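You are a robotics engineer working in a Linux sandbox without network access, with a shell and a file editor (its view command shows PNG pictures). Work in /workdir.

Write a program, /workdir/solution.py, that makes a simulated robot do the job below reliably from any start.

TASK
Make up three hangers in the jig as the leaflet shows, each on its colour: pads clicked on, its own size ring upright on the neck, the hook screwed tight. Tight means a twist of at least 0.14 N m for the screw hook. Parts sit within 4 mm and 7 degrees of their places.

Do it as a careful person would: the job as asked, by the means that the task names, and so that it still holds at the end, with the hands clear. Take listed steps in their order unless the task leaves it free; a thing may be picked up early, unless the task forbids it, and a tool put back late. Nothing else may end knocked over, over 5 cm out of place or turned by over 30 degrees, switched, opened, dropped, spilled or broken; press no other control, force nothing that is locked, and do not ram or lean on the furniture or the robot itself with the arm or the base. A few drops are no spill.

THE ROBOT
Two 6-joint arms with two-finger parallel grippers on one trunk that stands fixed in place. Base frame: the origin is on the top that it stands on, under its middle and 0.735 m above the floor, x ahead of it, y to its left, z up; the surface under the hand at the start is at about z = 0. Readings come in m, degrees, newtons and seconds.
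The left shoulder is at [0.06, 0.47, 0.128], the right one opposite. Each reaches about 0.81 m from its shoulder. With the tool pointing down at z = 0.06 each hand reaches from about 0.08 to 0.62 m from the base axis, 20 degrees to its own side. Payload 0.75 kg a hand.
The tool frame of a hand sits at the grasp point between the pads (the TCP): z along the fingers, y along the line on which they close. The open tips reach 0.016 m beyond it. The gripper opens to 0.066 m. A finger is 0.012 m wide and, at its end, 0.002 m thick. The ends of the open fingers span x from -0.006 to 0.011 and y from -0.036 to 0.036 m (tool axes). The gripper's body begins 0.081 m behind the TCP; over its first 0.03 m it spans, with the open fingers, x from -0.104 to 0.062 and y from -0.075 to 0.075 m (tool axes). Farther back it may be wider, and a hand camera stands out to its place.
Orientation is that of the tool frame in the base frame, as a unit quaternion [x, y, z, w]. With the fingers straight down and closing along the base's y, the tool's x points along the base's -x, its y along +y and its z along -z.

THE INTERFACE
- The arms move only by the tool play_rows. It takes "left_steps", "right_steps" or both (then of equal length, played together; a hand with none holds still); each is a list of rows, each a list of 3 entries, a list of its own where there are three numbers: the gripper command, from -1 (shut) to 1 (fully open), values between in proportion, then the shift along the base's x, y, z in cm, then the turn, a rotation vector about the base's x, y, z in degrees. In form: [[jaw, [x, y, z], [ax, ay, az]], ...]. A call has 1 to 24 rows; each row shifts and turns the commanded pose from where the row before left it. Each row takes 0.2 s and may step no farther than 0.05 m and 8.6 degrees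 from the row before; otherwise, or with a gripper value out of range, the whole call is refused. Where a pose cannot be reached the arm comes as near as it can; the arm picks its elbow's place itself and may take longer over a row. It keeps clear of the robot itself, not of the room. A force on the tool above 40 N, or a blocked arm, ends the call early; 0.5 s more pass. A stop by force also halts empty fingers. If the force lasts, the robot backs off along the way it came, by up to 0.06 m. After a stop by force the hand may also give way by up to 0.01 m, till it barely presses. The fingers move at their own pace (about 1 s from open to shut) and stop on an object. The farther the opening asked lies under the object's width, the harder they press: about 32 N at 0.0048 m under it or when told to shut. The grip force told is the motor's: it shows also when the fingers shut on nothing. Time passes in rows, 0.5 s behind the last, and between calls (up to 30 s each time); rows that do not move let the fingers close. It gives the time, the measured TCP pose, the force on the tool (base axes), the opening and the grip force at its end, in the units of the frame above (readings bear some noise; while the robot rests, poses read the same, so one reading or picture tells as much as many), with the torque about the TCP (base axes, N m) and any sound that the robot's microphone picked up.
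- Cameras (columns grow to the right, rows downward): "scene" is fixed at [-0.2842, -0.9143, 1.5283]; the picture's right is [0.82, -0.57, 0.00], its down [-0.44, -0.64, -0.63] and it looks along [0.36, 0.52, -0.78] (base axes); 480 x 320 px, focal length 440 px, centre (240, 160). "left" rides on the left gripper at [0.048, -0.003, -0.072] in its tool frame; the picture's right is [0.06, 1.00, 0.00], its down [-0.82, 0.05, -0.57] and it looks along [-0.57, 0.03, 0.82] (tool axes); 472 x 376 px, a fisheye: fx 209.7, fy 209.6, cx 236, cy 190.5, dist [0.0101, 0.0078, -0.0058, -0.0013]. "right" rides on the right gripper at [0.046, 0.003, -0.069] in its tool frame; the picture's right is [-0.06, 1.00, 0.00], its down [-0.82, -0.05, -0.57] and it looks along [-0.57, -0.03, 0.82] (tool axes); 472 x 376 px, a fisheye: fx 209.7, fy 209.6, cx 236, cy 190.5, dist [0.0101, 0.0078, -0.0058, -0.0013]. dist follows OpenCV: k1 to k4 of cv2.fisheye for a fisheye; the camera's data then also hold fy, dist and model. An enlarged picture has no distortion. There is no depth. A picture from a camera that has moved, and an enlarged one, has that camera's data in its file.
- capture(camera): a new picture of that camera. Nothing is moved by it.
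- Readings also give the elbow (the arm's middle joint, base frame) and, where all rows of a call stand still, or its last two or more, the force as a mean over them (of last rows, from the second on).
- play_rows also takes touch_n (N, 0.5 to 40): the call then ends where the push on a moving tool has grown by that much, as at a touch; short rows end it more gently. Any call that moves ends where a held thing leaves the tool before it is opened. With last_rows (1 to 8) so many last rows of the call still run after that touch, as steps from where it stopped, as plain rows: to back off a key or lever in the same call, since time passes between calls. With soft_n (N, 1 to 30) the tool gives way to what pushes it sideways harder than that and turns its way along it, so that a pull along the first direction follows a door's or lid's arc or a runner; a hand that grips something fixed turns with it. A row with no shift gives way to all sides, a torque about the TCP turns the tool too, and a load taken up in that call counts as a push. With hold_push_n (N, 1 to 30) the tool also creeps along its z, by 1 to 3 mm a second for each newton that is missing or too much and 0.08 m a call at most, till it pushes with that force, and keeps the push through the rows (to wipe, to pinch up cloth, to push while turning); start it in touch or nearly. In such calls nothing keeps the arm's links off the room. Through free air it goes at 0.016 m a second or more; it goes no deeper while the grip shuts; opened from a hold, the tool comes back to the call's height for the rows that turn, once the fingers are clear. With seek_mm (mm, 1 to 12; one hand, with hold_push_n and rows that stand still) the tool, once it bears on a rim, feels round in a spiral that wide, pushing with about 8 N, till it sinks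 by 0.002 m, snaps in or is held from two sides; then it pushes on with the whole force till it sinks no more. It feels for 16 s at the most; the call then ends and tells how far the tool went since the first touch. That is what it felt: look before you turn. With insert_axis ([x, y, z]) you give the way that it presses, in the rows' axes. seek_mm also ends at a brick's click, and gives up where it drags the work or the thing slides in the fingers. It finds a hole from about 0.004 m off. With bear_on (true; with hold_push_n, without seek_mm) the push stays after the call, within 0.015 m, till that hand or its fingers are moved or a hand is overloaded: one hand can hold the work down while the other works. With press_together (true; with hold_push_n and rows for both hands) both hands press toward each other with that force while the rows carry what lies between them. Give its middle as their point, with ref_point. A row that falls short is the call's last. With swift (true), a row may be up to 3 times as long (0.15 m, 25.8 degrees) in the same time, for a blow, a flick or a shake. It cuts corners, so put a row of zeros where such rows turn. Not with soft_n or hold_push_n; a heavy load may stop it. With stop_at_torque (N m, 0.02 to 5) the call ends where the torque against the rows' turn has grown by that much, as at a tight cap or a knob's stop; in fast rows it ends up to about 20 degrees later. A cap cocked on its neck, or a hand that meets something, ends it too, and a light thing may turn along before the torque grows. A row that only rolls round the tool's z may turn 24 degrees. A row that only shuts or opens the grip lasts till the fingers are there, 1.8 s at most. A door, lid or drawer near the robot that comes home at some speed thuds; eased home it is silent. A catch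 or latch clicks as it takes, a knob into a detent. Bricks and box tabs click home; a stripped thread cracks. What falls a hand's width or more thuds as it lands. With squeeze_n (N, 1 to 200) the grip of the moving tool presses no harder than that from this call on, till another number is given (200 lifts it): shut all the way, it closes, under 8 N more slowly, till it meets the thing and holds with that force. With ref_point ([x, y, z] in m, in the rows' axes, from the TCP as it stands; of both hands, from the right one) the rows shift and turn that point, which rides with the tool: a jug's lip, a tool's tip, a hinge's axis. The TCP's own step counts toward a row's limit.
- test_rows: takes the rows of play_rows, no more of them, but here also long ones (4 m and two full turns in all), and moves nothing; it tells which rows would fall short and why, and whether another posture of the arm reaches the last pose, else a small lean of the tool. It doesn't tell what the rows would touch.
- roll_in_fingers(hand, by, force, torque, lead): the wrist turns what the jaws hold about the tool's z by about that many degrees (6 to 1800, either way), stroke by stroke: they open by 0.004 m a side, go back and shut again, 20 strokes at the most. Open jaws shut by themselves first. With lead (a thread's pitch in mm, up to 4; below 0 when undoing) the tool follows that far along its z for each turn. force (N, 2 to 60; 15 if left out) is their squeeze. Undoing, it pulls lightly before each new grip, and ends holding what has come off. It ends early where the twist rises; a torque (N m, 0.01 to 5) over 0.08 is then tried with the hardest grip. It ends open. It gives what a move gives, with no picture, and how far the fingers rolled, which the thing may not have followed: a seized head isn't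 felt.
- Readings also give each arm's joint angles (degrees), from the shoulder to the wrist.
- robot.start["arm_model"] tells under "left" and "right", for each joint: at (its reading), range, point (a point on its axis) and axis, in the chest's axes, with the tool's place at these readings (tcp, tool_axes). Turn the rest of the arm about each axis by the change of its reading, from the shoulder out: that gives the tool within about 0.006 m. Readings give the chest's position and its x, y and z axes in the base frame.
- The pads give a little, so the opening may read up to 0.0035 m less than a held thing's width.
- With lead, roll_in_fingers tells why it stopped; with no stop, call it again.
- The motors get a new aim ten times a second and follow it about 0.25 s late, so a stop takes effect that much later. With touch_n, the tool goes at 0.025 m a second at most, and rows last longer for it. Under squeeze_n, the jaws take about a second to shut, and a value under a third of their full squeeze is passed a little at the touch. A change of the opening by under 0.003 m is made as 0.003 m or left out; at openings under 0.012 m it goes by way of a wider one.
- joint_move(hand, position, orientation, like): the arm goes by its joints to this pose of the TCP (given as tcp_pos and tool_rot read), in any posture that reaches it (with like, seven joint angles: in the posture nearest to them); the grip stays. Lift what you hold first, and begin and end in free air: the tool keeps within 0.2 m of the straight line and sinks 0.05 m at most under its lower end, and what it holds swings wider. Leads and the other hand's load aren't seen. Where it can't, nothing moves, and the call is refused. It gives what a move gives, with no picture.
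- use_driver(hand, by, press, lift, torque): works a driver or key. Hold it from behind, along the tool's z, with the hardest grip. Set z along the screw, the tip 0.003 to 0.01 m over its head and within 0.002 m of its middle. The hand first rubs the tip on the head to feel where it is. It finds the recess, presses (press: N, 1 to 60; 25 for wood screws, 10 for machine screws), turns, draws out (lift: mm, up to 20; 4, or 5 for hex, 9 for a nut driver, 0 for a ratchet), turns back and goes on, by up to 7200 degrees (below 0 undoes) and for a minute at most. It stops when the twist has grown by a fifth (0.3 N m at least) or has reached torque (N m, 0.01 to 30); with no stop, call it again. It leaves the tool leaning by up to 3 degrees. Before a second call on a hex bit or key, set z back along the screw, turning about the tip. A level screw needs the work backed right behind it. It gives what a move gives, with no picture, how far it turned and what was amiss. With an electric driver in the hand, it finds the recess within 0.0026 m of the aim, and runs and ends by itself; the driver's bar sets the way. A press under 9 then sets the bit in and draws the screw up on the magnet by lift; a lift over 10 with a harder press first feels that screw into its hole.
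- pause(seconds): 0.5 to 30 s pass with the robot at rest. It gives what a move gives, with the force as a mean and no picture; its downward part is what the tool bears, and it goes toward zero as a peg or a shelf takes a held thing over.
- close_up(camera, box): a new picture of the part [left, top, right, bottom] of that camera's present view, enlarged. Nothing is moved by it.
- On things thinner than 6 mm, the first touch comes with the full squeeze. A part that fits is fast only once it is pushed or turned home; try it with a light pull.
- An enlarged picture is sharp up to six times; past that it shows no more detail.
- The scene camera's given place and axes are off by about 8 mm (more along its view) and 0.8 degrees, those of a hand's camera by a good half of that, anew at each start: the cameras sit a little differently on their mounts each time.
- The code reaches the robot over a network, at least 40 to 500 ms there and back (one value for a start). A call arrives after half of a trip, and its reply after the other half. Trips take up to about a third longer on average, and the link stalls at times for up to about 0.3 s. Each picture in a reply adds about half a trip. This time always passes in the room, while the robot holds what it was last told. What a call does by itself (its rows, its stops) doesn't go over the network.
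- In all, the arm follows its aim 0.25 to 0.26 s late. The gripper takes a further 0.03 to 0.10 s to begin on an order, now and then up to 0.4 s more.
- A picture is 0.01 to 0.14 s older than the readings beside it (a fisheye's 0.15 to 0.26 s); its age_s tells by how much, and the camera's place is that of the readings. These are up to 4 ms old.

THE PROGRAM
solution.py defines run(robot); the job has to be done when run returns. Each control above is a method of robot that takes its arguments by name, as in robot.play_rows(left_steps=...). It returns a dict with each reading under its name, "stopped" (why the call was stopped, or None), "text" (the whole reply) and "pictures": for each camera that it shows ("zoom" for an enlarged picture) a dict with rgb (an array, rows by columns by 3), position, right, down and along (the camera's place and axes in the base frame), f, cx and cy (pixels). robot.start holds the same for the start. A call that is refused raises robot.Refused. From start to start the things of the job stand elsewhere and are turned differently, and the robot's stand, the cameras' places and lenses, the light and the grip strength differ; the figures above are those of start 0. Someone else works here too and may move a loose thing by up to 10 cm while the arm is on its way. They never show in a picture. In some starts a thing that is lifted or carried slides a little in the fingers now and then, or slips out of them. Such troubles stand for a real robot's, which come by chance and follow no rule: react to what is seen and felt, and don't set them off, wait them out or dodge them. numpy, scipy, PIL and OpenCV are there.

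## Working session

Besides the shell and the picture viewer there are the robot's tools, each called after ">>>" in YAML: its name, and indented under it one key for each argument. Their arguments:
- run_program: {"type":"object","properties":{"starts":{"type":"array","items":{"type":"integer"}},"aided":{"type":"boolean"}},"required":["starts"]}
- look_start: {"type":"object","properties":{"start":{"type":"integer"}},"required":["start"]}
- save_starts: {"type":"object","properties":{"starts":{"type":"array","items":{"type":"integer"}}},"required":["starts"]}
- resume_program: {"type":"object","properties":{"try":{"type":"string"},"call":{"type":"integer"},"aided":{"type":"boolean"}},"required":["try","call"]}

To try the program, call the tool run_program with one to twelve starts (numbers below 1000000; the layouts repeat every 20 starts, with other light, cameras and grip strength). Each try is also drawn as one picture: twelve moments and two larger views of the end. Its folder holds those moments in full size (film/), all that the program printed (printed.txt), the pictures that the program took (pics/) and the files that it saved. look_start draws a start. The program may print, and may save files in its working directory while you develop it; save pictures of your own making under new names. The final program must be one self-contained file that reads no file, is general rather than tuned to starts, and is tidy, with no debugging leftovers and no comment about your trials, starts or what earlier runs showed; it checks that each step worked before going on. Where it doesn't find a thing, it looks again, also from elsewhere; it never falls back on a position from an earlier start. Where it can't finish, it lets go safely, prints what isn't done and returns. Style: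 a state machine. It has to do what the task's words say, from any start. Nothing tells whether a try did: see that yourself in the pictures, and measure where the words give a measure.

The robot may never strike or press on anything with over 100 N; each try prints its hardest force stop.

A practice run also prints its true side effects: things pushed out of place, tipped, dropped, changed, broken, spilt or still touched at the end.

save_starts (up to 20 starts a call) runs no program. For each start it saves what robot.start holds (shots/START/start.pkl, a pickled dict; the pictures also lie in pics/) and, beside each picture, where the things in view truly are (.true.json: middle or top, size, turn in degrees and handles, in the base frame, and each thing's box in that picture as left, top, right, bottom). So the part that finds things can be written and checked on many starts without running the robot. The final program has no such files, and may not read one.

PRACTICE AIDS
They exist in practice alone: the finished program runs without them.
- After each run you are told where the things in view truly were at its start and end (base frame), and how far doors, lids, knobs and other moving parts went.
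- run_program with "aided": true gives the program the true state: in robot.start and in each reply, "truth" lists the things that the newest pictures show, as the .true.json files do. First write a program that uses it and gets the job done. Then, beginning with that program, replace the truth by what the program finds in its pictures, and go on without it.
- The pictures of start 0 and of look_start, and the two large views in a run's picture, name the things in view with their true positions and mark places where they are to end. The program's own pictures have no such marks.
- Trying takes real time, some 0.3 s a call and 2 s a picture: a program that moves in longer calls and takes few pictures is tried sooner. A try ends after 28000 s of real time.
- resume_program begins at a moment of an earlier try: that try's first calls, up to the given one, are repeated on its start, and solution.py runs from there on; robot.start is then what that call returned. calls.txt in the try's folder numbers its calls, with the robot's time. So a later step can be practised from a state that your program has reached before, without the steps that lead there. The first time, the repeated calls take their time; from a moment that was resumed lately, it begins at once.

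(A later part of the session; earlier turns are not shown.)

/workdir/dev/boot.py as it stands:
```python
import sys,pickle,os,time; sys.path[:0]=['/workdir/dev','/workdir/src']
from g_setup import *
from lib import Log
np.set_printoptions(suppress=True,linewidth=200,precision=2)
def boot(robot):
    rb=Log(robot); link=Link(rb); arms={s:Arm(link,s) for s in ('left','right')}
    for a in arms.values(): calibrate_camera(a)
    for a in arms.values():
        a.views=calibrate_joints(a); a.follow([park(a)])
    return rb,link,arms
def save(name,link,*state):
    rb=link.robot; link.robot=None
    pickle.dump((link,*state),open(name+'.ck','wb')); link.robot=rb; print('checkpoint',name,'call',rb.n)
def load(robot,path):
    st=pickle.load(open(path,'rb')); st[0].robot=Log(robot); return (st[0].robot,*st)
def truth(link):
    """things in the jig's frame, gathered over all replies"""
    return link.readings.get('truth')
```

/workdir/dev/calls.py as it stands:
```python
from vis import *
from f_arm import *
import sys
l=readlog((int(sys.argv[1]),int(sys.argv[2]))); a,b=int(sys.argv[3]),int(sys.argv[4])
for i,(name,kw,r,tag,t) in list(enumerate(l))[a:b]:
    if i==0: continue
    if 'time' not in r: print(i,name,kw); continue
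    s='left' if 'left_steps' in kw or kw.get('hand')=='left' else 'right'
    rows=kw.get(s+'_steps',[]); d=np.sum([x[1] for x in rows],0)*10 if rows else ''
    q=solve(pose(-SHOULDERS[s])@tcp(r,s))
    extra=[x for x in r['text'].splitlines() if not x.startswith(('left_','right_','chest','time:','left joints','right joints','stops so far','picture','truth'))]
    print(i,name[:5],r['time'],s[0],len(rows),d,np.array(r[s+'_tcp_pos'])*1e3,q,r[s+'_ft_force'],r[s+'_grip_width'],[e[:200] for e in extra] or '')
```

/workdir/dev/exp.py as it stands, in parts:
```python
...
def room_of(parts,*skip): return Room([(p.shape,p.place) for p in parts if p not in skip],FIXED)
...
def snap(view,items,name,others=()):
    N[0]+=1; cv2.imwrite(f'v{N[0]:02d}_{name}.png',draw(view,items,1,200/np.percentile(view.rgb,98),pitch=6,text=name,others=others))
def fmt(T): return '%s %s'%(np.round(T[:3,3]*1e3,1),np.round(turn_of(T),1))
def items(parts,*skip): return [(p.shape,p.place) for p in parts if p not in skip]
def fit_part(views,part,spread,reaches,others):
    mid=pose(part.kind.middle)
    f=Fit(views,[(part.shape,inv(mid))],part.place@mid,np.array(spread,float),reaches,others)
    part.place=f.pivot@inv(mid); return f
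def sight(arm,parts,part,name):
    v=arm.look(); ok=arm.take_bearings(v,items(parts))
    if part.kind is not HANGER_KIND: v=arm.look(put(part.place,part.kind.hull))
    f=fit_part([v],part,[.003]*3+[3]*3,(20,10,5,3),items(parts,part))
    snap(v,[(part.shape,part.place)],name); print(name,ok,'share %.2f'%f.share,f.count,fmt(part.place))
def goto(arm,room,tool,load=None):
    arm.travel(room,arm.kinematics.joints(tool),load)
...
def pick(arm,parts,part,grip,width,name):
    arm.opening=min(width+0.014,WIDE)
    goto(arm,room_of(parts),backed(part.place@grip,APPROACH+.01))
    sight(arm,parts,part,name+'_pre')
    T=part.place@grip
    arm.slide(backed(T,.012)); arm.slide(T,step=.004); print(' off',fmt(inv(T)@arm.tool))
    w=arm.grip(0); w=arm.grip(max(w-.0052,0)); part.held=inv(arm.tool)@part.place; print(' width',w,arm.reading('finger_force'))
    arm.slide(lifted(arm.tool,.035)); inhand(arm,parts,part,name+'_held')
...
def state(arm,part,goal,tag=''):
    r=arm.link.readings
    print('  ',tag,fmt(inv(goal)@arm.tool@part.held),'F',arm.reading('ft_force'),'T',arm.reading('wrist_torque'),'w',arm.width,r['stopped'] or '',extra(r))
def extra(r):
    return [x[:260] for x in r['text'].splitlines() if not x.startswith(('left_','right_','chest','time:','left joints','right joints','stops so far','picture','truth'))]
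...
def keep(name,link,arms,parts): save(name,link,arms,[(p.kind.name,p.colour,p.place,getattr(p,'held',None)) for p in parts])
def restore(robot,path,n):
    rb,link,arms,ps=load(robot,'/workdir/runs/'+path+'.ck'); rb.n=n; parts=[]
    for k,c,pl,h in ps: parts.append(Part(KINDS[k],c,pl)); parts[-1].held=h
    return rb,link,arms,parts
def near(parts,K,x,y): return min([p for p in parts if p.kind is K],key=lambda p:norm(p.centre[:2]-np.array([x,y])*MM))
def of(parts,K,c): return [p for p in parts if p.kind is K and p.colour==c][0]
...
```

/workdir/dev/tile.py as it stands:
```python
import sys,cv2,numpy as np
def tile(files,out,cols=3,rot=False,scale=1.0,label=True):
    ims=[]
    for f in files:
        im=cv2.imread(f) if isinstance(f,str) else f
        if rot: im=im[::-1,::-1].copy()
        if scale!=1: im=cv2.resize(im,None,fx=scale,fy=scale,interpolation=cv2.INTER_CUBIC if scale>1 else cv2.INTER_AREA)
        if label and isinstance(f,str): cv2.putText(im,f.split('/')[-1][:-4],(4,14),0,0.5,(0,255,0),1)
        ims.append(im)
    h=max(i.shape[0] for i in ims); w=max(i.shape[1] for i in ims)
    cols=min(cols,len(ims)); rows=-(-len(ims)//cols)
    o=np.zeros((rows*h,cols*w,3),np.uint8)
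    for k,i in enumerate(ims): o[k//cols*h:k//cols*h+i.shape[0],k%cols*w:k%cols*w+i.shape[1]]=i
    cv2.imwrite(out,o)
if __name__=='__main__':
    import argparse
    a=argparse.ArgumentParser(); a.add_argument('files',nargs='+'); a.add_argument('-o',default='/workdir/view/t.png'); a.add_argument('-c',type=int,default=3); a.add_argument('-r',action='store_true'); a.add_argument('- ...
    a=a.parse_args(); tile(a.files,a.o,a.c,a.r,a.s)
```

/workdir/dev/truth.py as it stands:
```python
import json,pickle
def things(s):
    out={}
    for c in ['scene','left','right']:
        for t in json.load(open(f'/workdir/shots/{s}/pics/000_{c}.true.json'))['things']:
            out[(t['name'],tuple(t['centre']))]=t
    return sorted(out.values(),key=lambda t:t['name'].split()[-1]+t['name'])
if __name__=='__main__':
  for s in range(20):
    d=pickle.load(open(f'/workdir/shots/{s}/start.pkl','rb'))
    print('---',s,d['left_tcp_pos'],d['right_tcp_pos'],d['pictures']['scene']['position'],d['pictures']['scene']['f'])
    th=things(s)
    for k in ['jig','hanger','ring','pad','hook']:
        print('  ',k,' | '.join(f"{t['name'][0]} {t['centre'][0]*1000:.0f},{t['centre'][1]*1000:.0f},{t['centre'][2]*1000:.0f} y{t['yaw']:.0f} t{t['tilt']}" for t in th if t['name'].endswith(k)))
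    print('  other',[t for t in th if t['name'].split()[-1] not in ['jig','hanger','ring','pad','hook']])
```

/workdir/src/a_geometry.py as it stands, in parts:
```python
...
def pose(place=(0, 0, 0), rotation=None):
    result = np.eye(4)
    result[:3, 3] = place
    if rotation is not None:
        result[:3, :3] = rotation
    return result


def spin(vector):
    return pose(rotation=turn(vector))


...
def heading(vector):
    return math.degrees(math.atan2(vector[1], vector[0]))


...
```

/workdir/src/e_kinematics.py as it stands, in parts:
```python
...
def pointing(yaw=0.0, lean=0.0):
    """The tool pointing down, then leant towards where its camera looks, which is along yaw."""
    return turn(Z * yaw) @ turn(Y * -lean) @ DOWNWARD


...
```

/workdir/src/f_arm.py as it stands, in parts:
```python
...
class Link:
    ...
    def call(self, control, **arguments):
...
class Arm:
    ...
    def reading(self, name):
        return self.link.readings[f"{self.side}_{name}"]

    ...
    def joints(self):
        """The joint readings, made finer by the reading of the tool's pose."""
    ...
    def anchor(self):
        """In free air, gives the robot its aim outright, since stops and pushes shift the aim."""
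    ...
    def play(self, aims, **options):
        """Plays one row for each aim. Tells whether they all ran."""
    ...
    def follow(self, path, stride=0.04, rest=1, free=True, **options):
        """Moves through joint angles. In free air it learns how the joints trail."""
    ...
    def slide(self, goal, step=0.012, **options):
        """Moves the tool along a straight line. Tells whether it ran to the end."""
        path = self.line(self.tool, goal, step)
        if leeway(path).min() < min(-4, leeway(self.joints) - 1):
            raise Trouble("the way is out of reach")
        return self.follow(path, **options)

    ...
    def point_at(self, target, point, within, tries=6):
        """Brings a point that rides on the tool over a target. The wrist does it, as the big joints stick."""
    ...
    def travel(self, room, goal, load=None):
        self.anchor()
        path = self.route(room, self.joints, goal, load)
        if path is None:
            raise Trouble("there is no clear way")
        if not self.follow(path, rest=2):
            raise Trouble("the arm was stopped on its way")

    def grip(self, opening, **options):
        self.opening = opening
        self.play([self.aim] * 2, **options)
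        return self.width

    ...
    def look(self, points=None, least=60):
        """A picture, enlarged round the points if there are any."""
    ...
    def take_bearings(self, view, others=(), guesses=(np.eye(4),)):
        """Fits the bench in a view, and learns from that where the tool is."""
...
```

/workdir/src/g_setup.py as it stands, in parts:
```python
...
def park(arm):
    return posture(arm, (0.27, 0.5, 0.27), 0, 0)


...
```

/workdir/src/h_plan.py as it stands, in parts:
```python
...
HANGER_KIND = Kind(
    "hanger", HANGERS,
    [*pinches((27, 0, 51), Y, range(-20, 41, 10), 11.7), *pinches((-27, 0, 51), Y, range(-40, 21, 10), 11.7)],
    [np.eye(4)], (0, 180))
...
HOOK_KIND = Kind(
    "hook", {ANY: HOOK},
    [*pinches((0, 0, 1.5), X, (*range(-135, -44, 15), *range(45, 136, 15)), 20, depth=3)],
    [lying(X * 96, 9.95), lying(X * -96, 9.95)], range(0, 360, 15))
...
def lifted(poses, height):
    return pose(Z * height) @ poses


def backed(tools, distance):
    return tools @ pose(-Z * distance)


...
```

View /workdir/view/leaf.png

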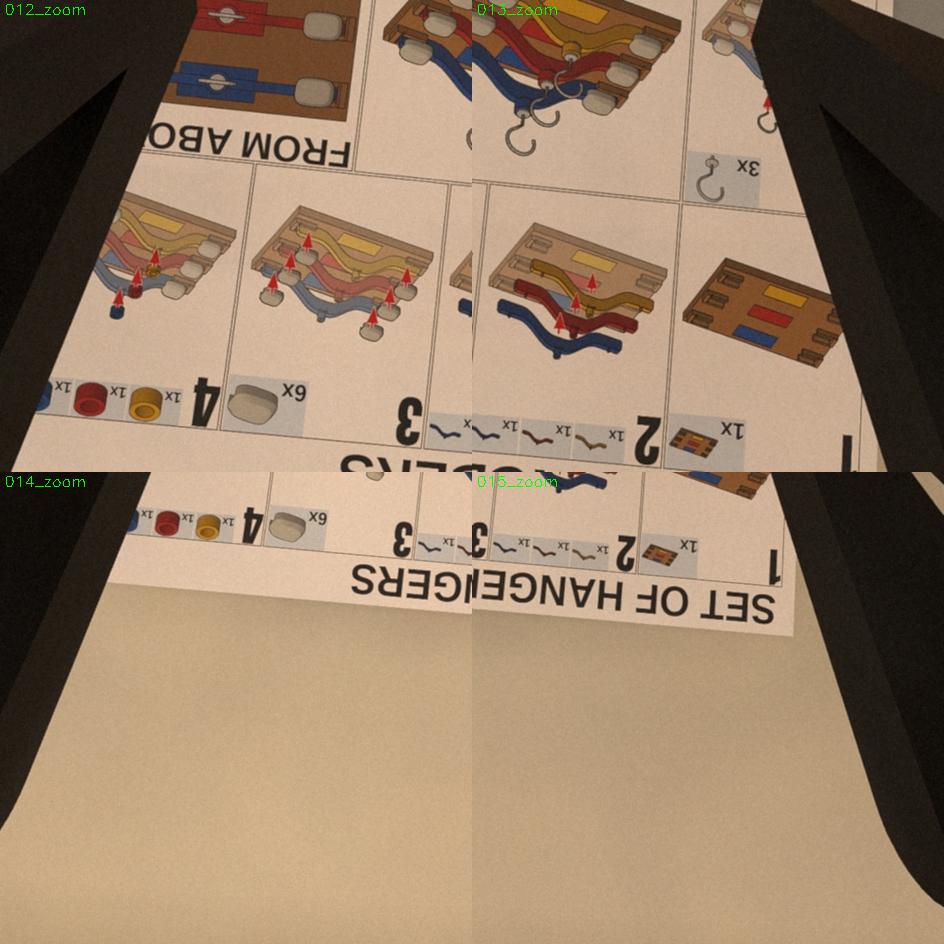

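```bash
cd /workdir; python3 dev/tile.py runs/013_start15/v05* runs/013_start15/v06* runs/013_start15/v08* runs/013_start15/v09* -c 2 -s 0.8; cat runs/013_start15/solution.py; cd dev; python3 truth.py | grep -E "^---|hook|ring" | cut -c1-170
```

```text
import sys; sys.path.insert(0,'/workdir/dev')
from exp import *
def run(robot):
    rb,link,arms,parts=restore(robot,'012_start15/hangers',110); L,R=arms['left'],arms['right']
    h=of(parts,HANGER_KIND,RED); p=of(parts,RING_KIND,RED)
    goal,grip,w=choose(R,parts,p,h.place@pose(Z*COLLAR_TOP*MM)@np.array([spin(Z*a) for a in range(0,360,15)]))
    pick(R,parts,p,grip,w,'ring')
    v=hover(R,parts,p,goal,.03); v=inhand(R,parts,p,'ring_over')
    T=goal@inv(p.held); pt=p.held[:3,3]
    R.slide(lifted(T,.023)); state(R,p,goal,'over')
    for k in range(4):
        R.creep(lifted(T,.019),pt); state(R,p,goal,'creep')
        print(R.settle(lifted(T,.019),pt,within=.0005)); state(R,p,goal,'settled')
        R.creep(lifted(T,.011),pt,free=False); state(R,p,goal,'in')
        R.slide(lifted(T,.028),free=False); R.slide(lifted(T,.023))
    R.settle(lifted(T,.019),pt,within=.0005); R.creep(lifted(T,.011),pt,free=False); state(R,p,goal,'in')
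    R.creep(lifted(T,.001),pt,free=False); state(R,p,goal,'home')
    let_go(R,p,w); sight(R,parts,p,'ring_done'); print(fmt(inv(goal)@p.place))
    p=near(parts,HOOK_KIND,114,-283); p.place=pose((.1154,-.2833,.0247),turn(Z*-55)); h=of(parts,HANGER_KIND,YELLOW)
    goal,grip,w=choose(R,parts,p,h.place@pose(Z*(NECK_TOP+6)*MM)@p.kind.twins)
    goal=lifted(goal,-.006)
    pick(R,parts,p,grip,w,'hook')
    v=hover(R,parts,p,goal,.025); v=inhand(R,parts,p,'hook_over')
    T=goal@inv(p.held); pt=put(p.held,-Z*.012)
    R.slide(lifted(T,.019)); print(R.settle(lifted(T,.015),pt,within=.0005)); state(R,p,goal,'over')
    keep('hook',link,arms,parts)
    for z in (10,7,4,1,-2):
        R.creep(lifted(T,z*MM),pt,free=False); state(R,p,goal,z)
    inhand(R,parts,p,'hook_in'); state(R,p,goal)
    let_go(R,p,w); sight(R,parts,p,'hook_done'); print(fmt(inv(goal)@p.place))
    keep('stands',link,arms,parts)
--- 0 [0.281, 0.0629, 0.2724] [0.3243, -0.1385, 0.2572] [-0.2842 -0.9143  1.5283] 439.6
   ring b 363,-339,14 y-43 t36 | r 187,-49,13 y-85 t90 | y 404,-148,19 y-45 t0
   hook s 514,-2,17 y138 t97 | s 540,-325,7 y-13 t96 | s 469,-295,18 y-110 t96
--- 1 [0.3465, 0.0641, 0.2253] [0.2963, -0.295, 0.305] [-0.0606  0.5374  0.9996] 321.8
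   ring b 219,-64,19 y66 t0 | r 427,-371,19 y-71 t0 | y 410,-170,19 y-126 t0
   hook s 211,-117,13 y31 t90 | s 394,-221,18 y9 t96 | s 484,-366,13 y-141 t90
--- 2 [0.2881, 0.0162, 0.2256] [0.2818, -0.2133, 0.292] [0.0947 0.0602 1.1441] 357.9
   ring b 363,-121,19 y115 t0 | r 194,-227,13 y153 t33 | y 267,-168,19 y-102 t0
   hook s 496,-225,18 y-93 t96 | s 421,-267,18 y-179 t96 | s 478,-331,12 y-155 t86
--- 3 [0.2879, 0.0202, 0.2251] [0.2773, -0.2195, 0.323] [-0.2026  0.486   0.9337] 386.9
   ring b 446,-209,19 y-54 t0 | r 187,-2,13 y-81 t90 | y 353,-244,19 y82 t0
   hook s 233,-113,18 y-25 t96 | s 456,-330,18 y-65 t96 | s 516,-356,18 y20 t96
--- 4 [0.3319, 0.1177, 0.2259] [0.3148, -0.1596, 0.2817] [-0.2046  0.6081  0.9553] 343.7
   ring b 321,-246,19 y100 t0 | r 548,-216,8 y162 t0 | y 187,-194,13 y91 t90
   hook s 201,-45,12 y163 t87 | s 506,-334,14 y-57 t103 | s 427,-247,18 y169 t96
--- 5 [0.2883, 0.0097, 0.225] [0.2734, -0.2245, 0.3227] [-0.2316 -1.3142  1.0912] 439.6
   ring b 351,-158,19 y-140 t0 | r 311,-339,19 y151 t0 | y 244,-389,14 y-123 t35
   hook s 533,-111,12 y-34 t86 | s 520,-309,17 y31 t97 | s 508,-369,14 y34 t104
--- 6 [0.3406, 0.0908, 0.2254] [0.3376, -0.2451, 0.2274] [-0.1775 -1.4001  1.0917] 439.6
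   ring b 383,-146,19 y138 t0 | r 209,-93,19 y164 t0 | y 507,-235,19 y-30 t0
   hook s 190,-163,13 y-114 t105 | s 477,-374,13 y148 t90 | s 430,-159,18 y110 t96
--- 7 [0.2874, 0.0239, 0.2256] [0.3123, -0.3254, 0.322] [0.0159 0.0938 1.1531] 430.8
   ring b 427,-339,19 y-108 t0 | r 206,-256,19 y67 t0 | y 401,-389,19 y-132 t0
   hook s 549,-367,12 y-68 t86 | s 314,-205,18 y131 t96 | s 454,-191,18 y-88 t96
--- 8 [0.3416, 0.0859, 0.2258] [0.354, -0.2203, 0.2266] [-0.2286 -1.1248  1.3177] 439.6
   ring b 543,-205,14 y-63 t41 | r 201,-331,14 y-39 t39 | y 296,-327,19 y-29 t0
   hook s 521,55,13 y-115 t90 | s 373,-255,18 y-117 t96 | s 506,-288,18 y-45 t96
--- 9 [0.2718, 0.0965, 0.282] [0.3869, -0.283, 0.2526] [-0.0184  0.2334  1.169 ] 421.6
   ring b 427,-171,19 y149 t0 | r 218,-182,19 y-38 t0 | y 547,-246,13 y8 t28
   hook s 554,-336,11 y-147 t87 | s 523,-36,18 y86 t96 | s 469,-333,14 y65 t102
--- 10 [0.346, 0.0676, 0.2259] [0.3668, -0.2934, 0.2773] [0.1029 0.0505 1.1422] 349.9
   ring b 362,-252,19 y89 t0 | r 313,-221,19 y145 t0 | y 496,-308,19 y-71 t0
   hook s 193,-220,13 y-118 t105 | s 352,-335,13 y6 t105 | s 296,-128,18 y-51 t96
--- 11 [0.3302, 0.1238, 0.2263] [0.3218, -0.1444, 0.2269] [-0.2359 -1.2852  1.0037] 439.6
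   ring b 219,-44,19 y127 t0 | r 524,30,19 y-143 t0 | y 379,-248,19 y-3 t0
   hook s 271,-282,18 y160 t96 | s 377,-130,18 y-120 t96 | s 295,-215,18 y-153 t96
--- 12 [0.3438, 0.0751, 0.2261] [0.3062, -0.1751, 0.2657] [-0.394  -0.9459  1.4157] 439.6
   ring b 404,-323,19 y169 t0 | r 412,-171,19 y107 t0 | y 215,-60,19 y-102 t0
   hook s 205,-153,16 y-167 t98 | s 345,-296,18 y-53 t96 | s 547,-267,12 y-67 t86
--- 13 [0.3494, 0.046, 0.2254] [0.3783, -0.2545, 0.2273] [-0.2576 -0.5254  0.6921] 376.8
   ring b 216,17,19 y-60 t0 | r 354,-151,19 y-19 t0 | y 215,-44,19 y52 t0
   hook s 443,-145,18 y-169 t96 | s 244,-340,11 y102 t88 | s 541,-269,12 y-32 t87
--- 14 [0.3472, 0.0613, 0.2256] [0.3678, -0.3795, 0.3053] [-0.6986 -1.0702  1.1993] 439.6
   ring b 449,-383,19 y131 t0 | r 214,-89,19 y137 t0 | y 547,-257,13 y-57 t29
   hook s 292,-295,18 y-149 t96 | s 470,-444,13 y17 t105 | s 507,-329,17 y49 t96
--- 15 [0.2868, 0.0238, 0.2259] [0.3633, -0.3063, 0.2851] [-0.3378 -1.3575  0.9976] 439.6
   ring b 355,-457,8 y-109 t0 | r 511,-64,19 y-35 t0 | y 544,-257,14 y-134 t36
   hook s 254,-324,18 y-75 t96 | s 485,-293,56 y-55 t0 | s 322,-210,18 y146 t96
--- 16 [0.3458, 0.0657, 0.2255] [0.2982, -0.1901, 0.3065] [-0.2887 -1.2251  1.3073] 439.6
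   ring b 546,-440,8 y-26 t0 | r 225,-186,19 y55 t0 | y 391,-386,19 y-37 t0
   hook s 517,-160,16 y110 t99 | s 522,-279,16 y149 t98 | s 322,-205,18 y53 t96
--- 17 [0.2945, 0.1965, 0.3092] [0.3293, -0.125, 0.2562] [-0.0751  0.4995  0.9449] 439.6
   ring b 207,-101,19 y165 t0 | r 525,129,19 y83 t0 | y 308,-327,19 y132 t0
   hook s 187,38,12 y149 t86 | s 406,-146,18 y-101 t96 | s 197,-271,11 y171 t88
--- 18 [0.2869, 0.0258, 0.2253] [0.2737, -0.3167, 0.3533] [-0.2978 -1.0185  1.4178] 439.6
   ring b 192,-226,12 y-26 t28 | r 378,-236,19 y-94 t0 | y 377,-334,19 y104 t0
   hook s 545,-298,12 y-45 t87 | s 508,-438,10 y122 t90 | s 405,-432,13 y-35 t104
--- 19 [0.3309, 0.1202, 0.2261] [0.3666, -0.1992, 0.2271] [0.0825 0.1429 1.1372] 439.6
   ring b 545,-302,13 y151 t33 | r 485,-238,19 y-25 t0 | y 373,-108,19 y-41 t0
   hook s 292,-102,18 y92 t96 | s 194,-214,12 y63 t86 | s 471,-185,18 y36 t96
```

View /workdir/view/t.png

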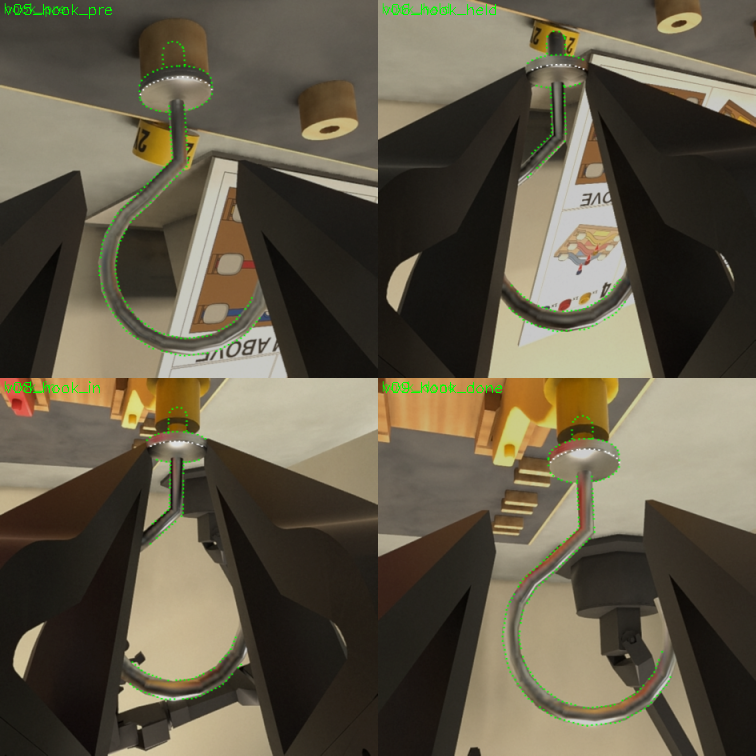

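```bash
cd /workdir; cat > solution.py <<'EOF'
import sys; sys.path.insert(0,'/workdir/dev')
from exp import *
def run(robot):
    rb,link,arms,parts=restore(robot,'013_start15/stands',199); L,R=arms['left'],arms['right']
    p=near(parts,HOOK_KIND,-80,0); h=of(parts,HANGER_KIND,YELLOW)
    for a in (L,R): print(a.side,fmt(a.kinematics.shoulder))
    R.anchor(); R.slide(lifted(backed(R.tool,.03),.03)); R.travel(room_of(parts),park(R))
    A=L
    def grips(p):
        top=put(p.place,Z*(LOOP_AT+LOOP_RADIUS)*MM); yaw=heading(p.place[:3,0])
        return [pose(top+Z*.011,pointing(yaw+k)) for k in (0,180)]
    def best(p):
        js=[A.kinematics.joints(T) for T in grips(p)]
        k=int(np.argmin([j[5] for j in js])); return grips(p)[k],js[k]
    T,j=best(p); print(j)
    A.opening=.05
    goto(A,room_of(parts),lifted(T,.03))
    v=A.look(); print(A.take_bearings(v,items(parts)))
    def see(name):
        v=A.look(); f=fit_part([v],p,[.0003,.0003,.002,1,1,10],(10,5,3),items(parts,p))
        snap(v,[(p.shape,p.place)],name); print(name,'share %.2f'%f.share,fmt(p.place))
    see('first')
    for stroke in range(4):
        T,j=best(p); A.anchor(); A.slide(T,step=.005); A.point_at(T[:3,3]-Z*.011,Z*.011,.0006)
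        print('stroke',stroke,A.joints,fmt(inv(T)@A.tool))
        A.grip(0); p.held=inv(A.tool)@p.place
        if stroke==0: see('held')
        for k in range(4):
            A.play([A.aim+np.eye(6)[5]*15*n for n in (1,2,3)])
            print('   ',A.joints[5].round(1),(A.aim-A.joints).round(2),A.reading('ft_force'),A.reading('wrist_torque'),A.width,A.reading('finger_force'),extra(link.readings))
        A.grip(.06); p.place=p.place@spin(Z*-180)
        A.follow([A.joints-np.eye(6)[5]*180]); see('after%d'%stroke)
    keep('turned',link,arms,parts)
EOF
```

```text
(no output)
```

>>> resume_program:
  try: "013_start15"
  call: 199

```text
start 15: the program ran to its end; ended at 346 s after 60 calls; force stops 0; side effects: none; picture: runs/017_start15/film.png
truly, at the start (base frame, m): yellow hanger middle [0.37, 0.267, 0.055], turned 0.0 degrees; yellow size ring middle [0.544, -0.257, 0.014], turned -134.0 degrees; red hanger middle [0.37, 0.329, 0.055], turned 0.0 degrees; red size ring middle [0.511, -0.064, 0.019], turned -35.0 degrees; blue hanger middle [0.316, 0.175, 0.055], turned -6.0 degrees; blue size ring middle [0.355, -0.457, 0.008], turned -109.0 degrees; screw hook middle [0.254, -0.324, 0.018], turned -75.0 degrees; shoulder pad middle [0.255, -0.22, 0.022], turned -90.0 degrees; shoulder pad middle [0.211, -0.104, 0.022], turned 104.0 degrees; screw hook middle [0.485, -0.293, 0.056], turned -55.0 degrees; shoulder pad middle [0.195, -0.282, 0.017], turned -123.0 degrees; shoulder pad middle [0.45, -0.374, 0.022], turned 89.0 degrees; screw hook middle [0.322, -0.21, 0.018], turned 146.0 degrees; shoulder pad middle [0.25, -0.417, 0.022], turned 76.0 degrees; shoulder pad middle [0.365, -0.366, 0.022], turned -15.0 degrees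; hanger jig middle [0.37, -0.01, 0.027], turned -90.0 degrees
truly, at the end (base frame, m): yellow hanger middle [0.29, -0.009, 0.075], turned -90.0 degrees; yellow size ring middle [0.544, -0.257, 0.014], turned -134.0 degrees; red hanger middle [0.37, -0.01, 0.075], turned 90.0 degrees; red size ring middle [0.417, 0.127, 0.043], turned 4.0 degrees; blue hanger middle [0.451, -0.009, 0.075], turned 90.0 degrees; blue size ring middle [0.355, -0.457, 0.008], turned -109.0 degrees; screw hook middle [0.254, -0.324, 0.018], turned -75.0 degrees; shoulder pad middle [0.255, -0.22, 0.022], turned -90.0 degrees; shoulder pad middle [0.211, -0.106, 0.022], turned 104.0 degrees; screw hook middle [0.24, -0.035, 0.029], turned -57.0 degrees; shoulder pad middle [0.195, -0.282, 0.017], turned -123.0 degrees; shoulder pad middle [0.45, -0.374, 0.022], turned 89.0 degrees; screw hook middle [0.322, -0.21, 0.018], turned 146.0 degrees; shoulder pad middle [0.25, -0.417, 0.022], turned 76.0 degrees; shoulder pad middle [0.365, -0.366, 0.022], turned -15.0 degrees; hanger jig middle [0.37, -0.01, 0.027], turned -90.0 degrees
left [-307.9  479.2  128.5] [-0.  -0.2 -0.7]
right [-315.8 -458.9  127.3] [-0.   0.2  0.1]
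[-63.82  42.61  27.98  -2.3  108.76 -79.53]
True
first share 0.58 [-80.2  -0.3 125.2] [-0.4  0.  18.5]
stroke 0 [-63.48  43.46  27.77  -3.1  108.9  -81.32] [-0.4 -0.4  7. ] [-0.7  0.8 -0.6]
held share 0.47 [-80.6   0.1 125.2] [-0.   0.4 18.9]
    -36.5 [ 0.05 -0.75  0.38 -0.05 -0.4   0.37] [-3.7, 7.9, -2.4] [-0.13, -0.1, 0.01] 0.0 20.0 []
    8.4 [-0.01 -1.38  1.56  0.04 -1.09  0.45] [2.4, -5.0, 10.6] [0.13, 0.13, 0.0] 0.0 19.8 []
    53.3 [ 0.01 -1.38  1.54 -0.05 -1.13  0.57] [-2.7, 5.6, -2.5] [-0.11, 0.0, 0.0] 0.0 20.5 []
    98.3 [ 0.01 -1.32  1.42  0.07 -1.13  0.57] [-3.1, 4.5, -0.8] [-0.01, 0.04, 0.01] 0.0 19.8 []
after0 share 0.29 [-80.5   0.7 126.1] [  -0.2    1.3 -149.1]
stroke 1 [-63.6   43.96  25.7   -2.8  109.97 -93.4 ] [-0.1 -0.4  2.4] [-0.3  0.4 -0.2]
    -49.0 [ 0.07 -1.74  1.06  0.02 -0.75  0.4 ] [1.2, -3.5, 1.0] [0.05, -0.05, 0.04] 0.0033 26.3 []
    -3.8 [ 0.08 -1.43  0.38  0.05 -0.34  0.19] [-1.9, 3.6, -2.8] [-0.12, -0.12, 0.06] 0.0033 26.8 []
    41.3 [ 0.06 -1.49  0.15  0.14 -0.34  0.08] [2.8, -6.5, 1.5] [0.09, 0.08, 0.0] 0.0033 26.7 []
    85.9 [ 0.09 -1.39  0.62  0.07 -0.69  0.5 ] [-2.4, 4.7, -2.6] [-0.09, 0.01, -0.02] 0.0033 27.0 []
after1 share 0.17 [-80.9   0.7 124.8] [ 1.   0.7 35.2]
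stroke 2 [-63.81  43.42  26.82  -2.09 109.41 -97.81] [-0.2  0.3  1.5] [-0.3 -0.3 -0.3]
    -53.3 [ 0.12 -2.13  0.98 -0.13 -0.83  0.59] [4.2, -5.8, 2.0] [0.0, 0.07, -0.02] 0.0 20.2 []
    -8.0 [ 0.12 -2.05  0.68 -0.02 -0.51  0.29] [0.0, 0.3, -2.0] [-0.14, -0.05, 0.01] 0.0 20.0 []
    36.9 [ 0.07 -2.03  0.99  0.08 -0.82  0.41] [-1.9, 2.4, -2.8] [-0.17, -0.01, 0.02] 0.0 20.0 []
    81.9 [ 0.03 -2.07  0.58  0.08 -0.61  0.37] [0.8, -1.6, -2.3] [-0.1, -0.02, 0.03] 0.0 19.4 []
after2 share 0.13 [-81.2   0.4 125.6] [  -1.9    1.5 -140.6]
stroke 3 [ -63.69   45.92   24.2    -2.19  111.29 -101.8 ] [-0.3 -0.6 12.7] [-2.  -0.7 -0.3]
    -57.3 [ 0.08 -1.77  1.56 -0.11 -0.98  0.53] [2.4, -4.6, 3.0] [0.15, 0.14, -0.01] 0.0 21.5 []
    -12.5 [ 0.08 -1.79  0.79 -0.11 -0.58  0.69] [0.9, -1.2, -0.9] [-0.03, 0.02, 0.01] 0.0 21.1 []
    32.6 [ 0.07 -1.78  2.29 -0.01 -1.39  0.63] [-3.9, 8.7, -2.8] [-0.19, -0.03, -0.03] 0.0 21.1 []
    77.7 [ 0.04 -2.29  1.87  0.1  -1.43  0.53] [-2.1, 3.8, -2.3] [-0.11, -0.14, 0.04] 0.0 21.0 []
after3 share 0.09 [-80.8   0.8 126.1] [ 1.   0.4 48.6]
checkpoint turned call 259
```

```bash
cd /workdir; python3 dev/tile.py runs/017_start15/v0* -c 3 -s 1; python3 dev/calls.py 17 15 8 30
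```

```text
8 play_ 273.6 l 1 [-1.07 -0.54  0.06] [287.6 -11.1 201.7] [-63.53  43.6   27.55  -3.27 109.34 -81.5 ] [4.2, -8.2, 1.3] 0.0506 
9 play_ 274.4 l 1 [ 0.87 -0.21 -0.02] [287.6 -11.1 202. ] [-63.51  43.43  27.82  -3.3  109.14 -81.49] [-0.3, -0.1, -2.0] 0.0506 
10 play_ 275.4 l 1 [ 0.89 -0.24 -0.01] [288.1 -11.8 206.7] [-63.5   43.41  26.91  -3.3  109.35 -81.51] [4.7, -8.7, 2.2] 0.0506 
11 play_ 276.2 l 1 [ 0.44  0.44 -0.04] [288.9 -11.6 202. ] [-63.48  43.69  27.32  -3.11 109.2  -81.41] [5.9, -11.3, 3.2] 0.0506 
12 play_ 277.8 l 2 [0. 0. 0.] [289.6 -10.1 215.8] [-63.47  42.75  26.28  -2.76 109.63 -81.33] [3.0, -6.6, 10.9] 0.0 
13 capture {'camera': 'left'}
14 play_ 279.4 l 3 [0. 0. 0.] [289.5  -9.6 215.8] [-63.46  42.56  26.64  -2.74 109.52 -36.61] [-3.7, 7.9, -2.4] 0.0 
15 play_ 280.6 l 3 [0. 0. 0.] [290.1  -9.8 215.7] [-63.34  43.09  25.66  -2.94 110.08   8.37] [2.4, -5.0, 10.6] 0.0 
16 play_ 281.7 l 3 [0. 0. 0.] [290.   -9.5 215.5] [-63.37  42.86  26.13  -2.84 109.85  53.22] [-2.7, 5.6, -2.5] 0.0 
17 play_ 283.1 l 3 [0. 0. 0.] [289.5  -9.5 215.5] [-63.35  43.01  25.85  -3.04 110.11  98.2 ] [-3.1, 4.5, -0.8] 0.0 
18 play_ 284.9 l 2 [0. 0. 0.] [290.2  -9.8 215. ] [-63.37  43.79  24.48  -2.87 110.9   98.57] [-1.3, 1.7, 0.5] 0.0601 
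19 play_ 290.1 l 23 [0. 0. 0.] [290.7 -10.  209.9] [-63.38  43.76  25.57  -2.7  110.27 -81.35] [-2.8, 5.4, -2.4] 0.0601 
20 capture {'camera': 'left'}
21 play_ 291.5 l 3 [-1.48 -0.21  4.  ] [289.9 -10.7 208.7] [-63.58  43.77  25.78  -2.44 110.1  -93.14] [1.5, -3.2, 0.5] 0.0601 
22 play_ 292.3 l 1 [-0.95 -0.78  0.06] [289.4 -10.9 211.7] [-63.66  43.94  24.84  -2.38 110.62 -93.22] [-1.4, 4.6, -3.8] 0.0601 
23 play_ 293.1 l 1 [-0.53 -0.7   0.05] [289.4 -11.9 209.7] [-63.62  43.86  25.43  -2.64 110.05 -93.39] [5.5, -9.7, 4.0] 0.0601 
24 play_ 294.0 l 1 [-0.55  0.2   0.  ] [289.1 -12.2 207.4] [-63.6   44.29  25.07  -2.81 110.35 -93.44] [-0.1, 0.1, -2.1] 0.0601 
25 play_ 295.8 l 2 [0. 0. 0.] [285.4 -12.9 209.8] [-64.05  43.3   26.45  -2.63 109.57 -93.44] [-0.9, 3.0, 0.4] 0.0033 
26 play_ 297.0 l 3 [0. 0. 0.] [286.2 -12.4 214. ] [-63.87  43.24  25.72  -2.85 109.92 -49.  ] [1.2, -3.5, 1.0] 0.0033 
27 play_ 298.2 l 3 [0. 0. 0.] [286.  -12.4 213.5] [-63.85  42.89  26.48  -2.97 109.44  -3.78] [-1.9, 3.6, -2.8] 0.0033 
28 play_ 299.5 l 3 [0. 0. 0.] [285.8 -12.2 211.8] [-63.83  43.17  26.3   -3.06 109.72  41.38] [2.8, -6.5, 1.5] 0.0033 
29 play_ 300.7 l 3 [0. 0. 0.] [285.5 -11.6 215. ] [-63.83  43.18  25.64  -3.07 110.22  85.87] [-2.4, 4.7, -2.6] 0.0033 
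```

View /workdir/view/t.png

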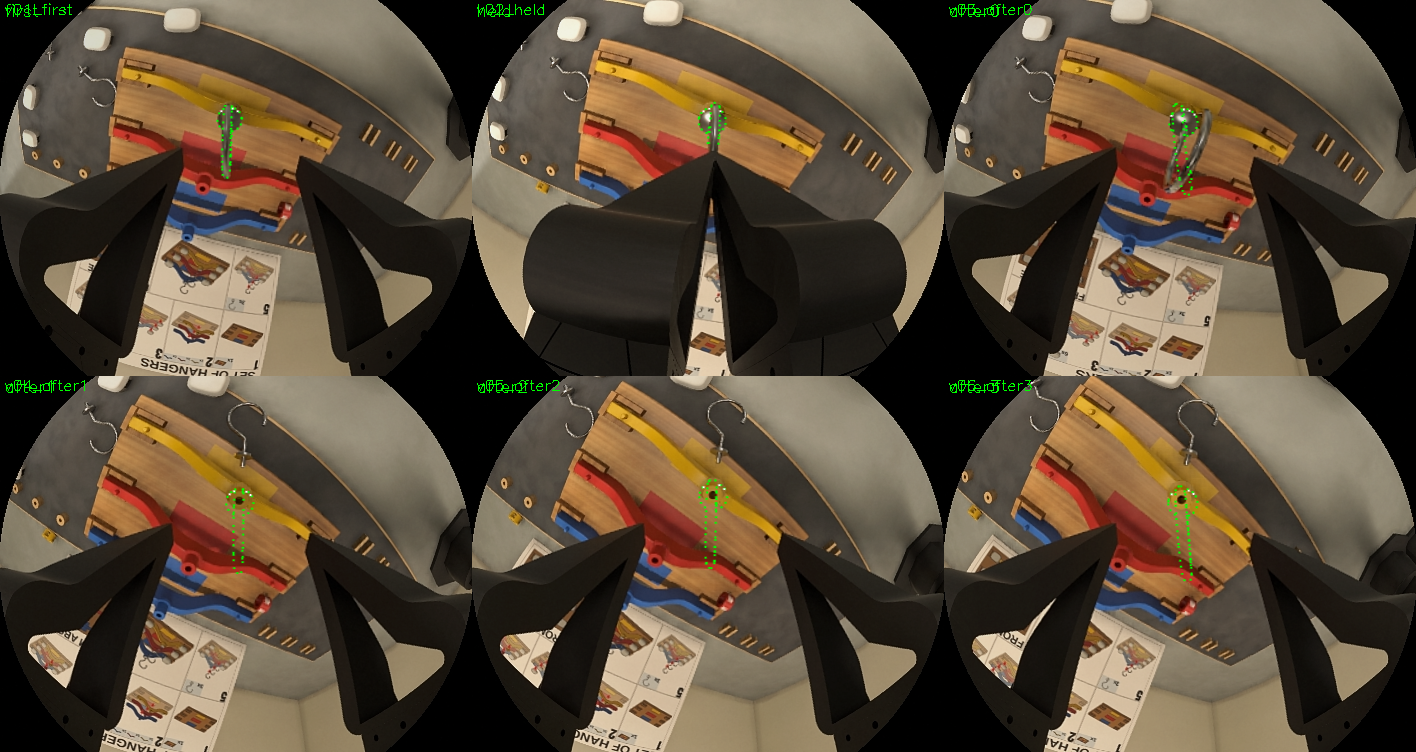

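```bash
cd /workdir; cat > solution.py <<'EOF'
import sys; sys.path.insert(0,'/workdir/dev')
from exp import *
def run(robot):
    rb,link,arms,parts=restore(robot,'012_start15/hangers',110); L,R=arms['left'],arms['right']
    A=L; A.anchor()
    def show(tag):
        print('  %-6s t%.1f'%(tag,link.readings['time']),(A.joints-A.aim).round(2),np.array(A.reading('tcp_pos'))*1e3,A.reading('ft_force'),A.reading('wrist_torque'))
    for q2,q3 in ((43,27),(38,35),(33,45),(25,60)):
        q=np.array([-20,q2,q3,0,180-q2-q3,-60.])
        A.follow([q-np.eye(6)[1]*4]); A.follow([q]); print(q); show('come')
        for k in range(4): A.play([A.aim]); show('still')
        for k in range(2): link.call('pause',seconds=1); show('pause')
        A.grip(0); show('shut'); A.grip(.05); show('open')
        for k in range(3): A.play([A.aim+np.eye(6)[5]*15*n for n in (1,2,3)]); show('roll')
        link.call('pause',seconds=2); show('pause')
EOF
```

```text
(no output)
```

>>> resume_program:
  try: "012_start15"
  call: 110

```text
start 15: the program ran to its end; ended at 239 s after 56 calls; force stops 0; side effects: none; picture: runs/018_start15/film.png
truly, at the start (base frame, m): yellow hanger middle [0.37, 0.267, 0.055], turned 0.0 degrees; yellow size ring middle [0.544, -0.257, 0.014], turned -134.0 degrees; red hanger middle [0.37, 0.329, 0.055], turned 0.0 degrees; red size ring middle [0.511, -0.064, 0.019], turned -35.0 degrees; blue hanger middle [0.316, 0.175, 0.055], turned -6.0 degrees; blue size ring middle [0.355, -0.457, 0.008], turned -109.0 degrees; screw hook middle [0.254, -0.324, 0.018], turned -75.0 degrees; shoulder pad middle [0.255, -0.22, 0.022], turned -90.0 degrees; shoulder pad middle [0.211, -0.104, 0.022], turned 104.0 degrees; screw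 hook middle [0.485, -0.293, 0.056], turned -55.0 degrees; shoulder pad middle [0.195, -0.282, 0.017], turned -123.0 degrees; shoulder pad middle [0.45, -0.374, 0.022], turned 89.0 degrees; screw hook middle [0.322, -0.21, 0.018], turned 146.0 degrees; shoulder pad middle [0.25, -0.417, 0.022], turned 76.0 degrees; shoulder pad middle [0.365, -0.366, 0.022], turned -15.0 degrees; hanger jig middle [0.37, -0.01, 0.027], turned -90.0 degrees
truly, at the end (base frame, m): yellow hanger middle [0.29, -0.01, 0.075], turned -90.0 degrees; red hanger middle [0.37, -0.011, 0.075], turned 90.0 degrees; red size ring middle [0.511, -0.064, 0.019], turned -35.0 degrees; blue hanger middle [0.451, -0.009, 0.075], turned 90.0 degrees; blue size ring middle [0.355, -0.457, 0.008], turned -109.0 degrees; screw hook middle [0.254, -0.324, 0.018], turned -75.0 degrees; shoulder pad middle [0.255, -0.22, 0.022], turned -90.0 degrees; shoulder pad middle [0.211, -0.104, 0.022], turned 104.0 degrees; screw hook middle [0.485, -0.293, 0.056], turned -55.0 degrees; shoulder pad middle [0.195, -0.282, 0.017], turned -123.0 degrees; shoulder pad middle [0.45, -0.374, 0.022], turned 89.0 degrees; screw hook middle [0.322, -0.21, 0.018], turned 146.0 degrees; shoulder pad middle [0.25, -0.417, 0.022], turned 76.0 degrees; shoulder pad middle [0.365, -0.366, 0.022], turned -15.0 degrees; yellow rain smock middle [0.401, -0.685, 0.034], its own corners (two of the hem, then the upper outer ends) [[0.368, -0.694, 0.006], [0.352, -0.71, 0.007], [0.397, -0.795, 0.005], [0.321, -0.595, 0.005]], the middle of its top edge [0.539, -0.72, 0.005], 25% lying open; smock tub middle [0.4, -0.7, 0.035], turned -90.0 degrees
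9] [-0.07, -0.15, -0.01]
  still  t204.6 [ 0.26  0.78 -0.32 -0.21  0.37 -0.16] [536.1 298.2 209.3] [-7.5, 3.1, -3.2] [-0.07, -0.12, -0.04]
  pause  t206.2 [ 0.25  0.81 -0.38 -0.22  0.39 -0.16] [536.1 298.1 209.3] [-6.5, 2.7, -3.1] [-0.07, -0.13, 0.0]
  pause  t207.7 [ 0.25  0.83 -0.42 -0.21  0.44 -0.16] [536.2 298.1 209.3] [-5.7, 3.6, -2.5] [-0.05, -0.13, -0.01]
  shut   t209.3 [ 0.19  0.84 -0.41 -0.13  0.44  0.02] [536.1 297.9 209.2] [-5.4, 2.5, -2.4] [-0.01, -0.08, 0.0]
  open   t210.9 [ 0.17  0.9  -0.5  -0.14  0.48  0.04] [536.1 297.7 209.2] [-5.4, 2.4, -1.7] [0.01, -0.08, 0.03]
  roll   t212.1 [ 0.19  0.91 -0.51 -0.22  0.46 -0.17] [536.2 297.5 209.1] [-6.2, 2.5, -0.9] [0.02, -0.1, 0.0]
  roll   t213.3 [ 0.12  0.91 -0.27 -0.14  0.4  -0.18] [535.6 297.3 207.9] [-2.1, -0.1, 0.1] [0.02, -0.09, 0.02]
  roll   t214.5 [ 0.07  0.92 -0.27 -0.03  0.41 -0.27] [535.6 297.3 207.8] [1.4, -0.3, 0.3] [0.1, -0.03, 0.02]
  pause  t217.1 [ 0.06  0.91 -0.19 -0.03  0.38 -0.26] [535.5 297.2 207.5] [0.4, 0.5, 0.3] [0.05, -0.03, 0.03]
[-20.  25.  60.   0.  95. -60.]
  come   t222.5 [ 0.05 -0.2   0.63 -0.23 -0.15  0.17] [509.5 305.9 206.5] [0.5, 0.1, 2.0] [0.01, 0.2, -0.05]
  still  t223.3 [ 0.05 -0.21  0.69 -0.23 -0.18  0.17] [509.5 305.9 206.3] [-0.5, 0.1, 2.8] [0.0, 0.17, 0.0]
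  still  t224.1 [ 0.05 -0.16  0.68 -0.23 -0.17  0.17] [509.5 305.9 206. ] [-0.5, 0.2, 2.6] [-0.02, 0.18, 0.0]
  still  t225.0 [ 0.06 -0.15  0.7  -0.22 -0.17  0.18] [509.4 306.  205.8] [0.4, -0.4, 1.7] [0.01, 0.17, 0.0]
  still  t225.8 [ 0.03 -0.14  0.71 -0.15 -0.17  0.17] [509.4 306.  205.6] [-0.3, 0.5, 1.6] [0.02, 0.16, -0.01]
  pause  t227.3 [ 0.03 -0.14  0.78 -0.15 -0.2   0.17] [509.4 306.  205.3] [0.0, 0.0, 1.1] [-0.02, 0.14, -0.01]
  pause  t228.9 [ 0.02 -0.11  0.79 -0.16 -0.21  0.17] [509.4 305.9 204.9] [-0.9, 0.2, 2.3] [0.02, 0.16, -0.03]
  shut   t230.5 [ 0.02  0.24  0.81 -0.16 -0.04  0.17] [509.1 305.9 202. ] [-6.9, 2.3, -2.0] [0.0, -0.15, 0.03]
  open   t232.3 [ 0.03  0.3   0.72 -0.24  0.03  0.17] [509.2 305.7 201.9] [-2.8, 0.6, -0.2] [0.05, -0.07, -0.01]
  roll   t233.5 [ 0.05  0.27  0.6  -0.15  0.02 -0.33] [509.7 306.1 202.7] [-2.3, 0.5, -0.1] [-0.03, 0.06, 0.02]
  roll   t234.9 [-0.02  0.63  0.06  0.04  0.41 -0.33] [510.5 305.9 202.6] [-0.4, 0.6, 0.1] [-0.02, 0.01, 0.0]
  roll   t236.1 [-0.03  0.64  0.06  0.04  0.42 -0.43] [510.5 305.8 202.6] [-2.2, 0.8, -0.9] [-0.06, 0.07, 0.01]
  pause  t238.7 [-0.02  0.66  0.07  0.04  0.42 -0.35] [510.5 305.9 202.3] [0.4, -0.1, 1.1] [-0.02, 0.06, 0.0]
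```

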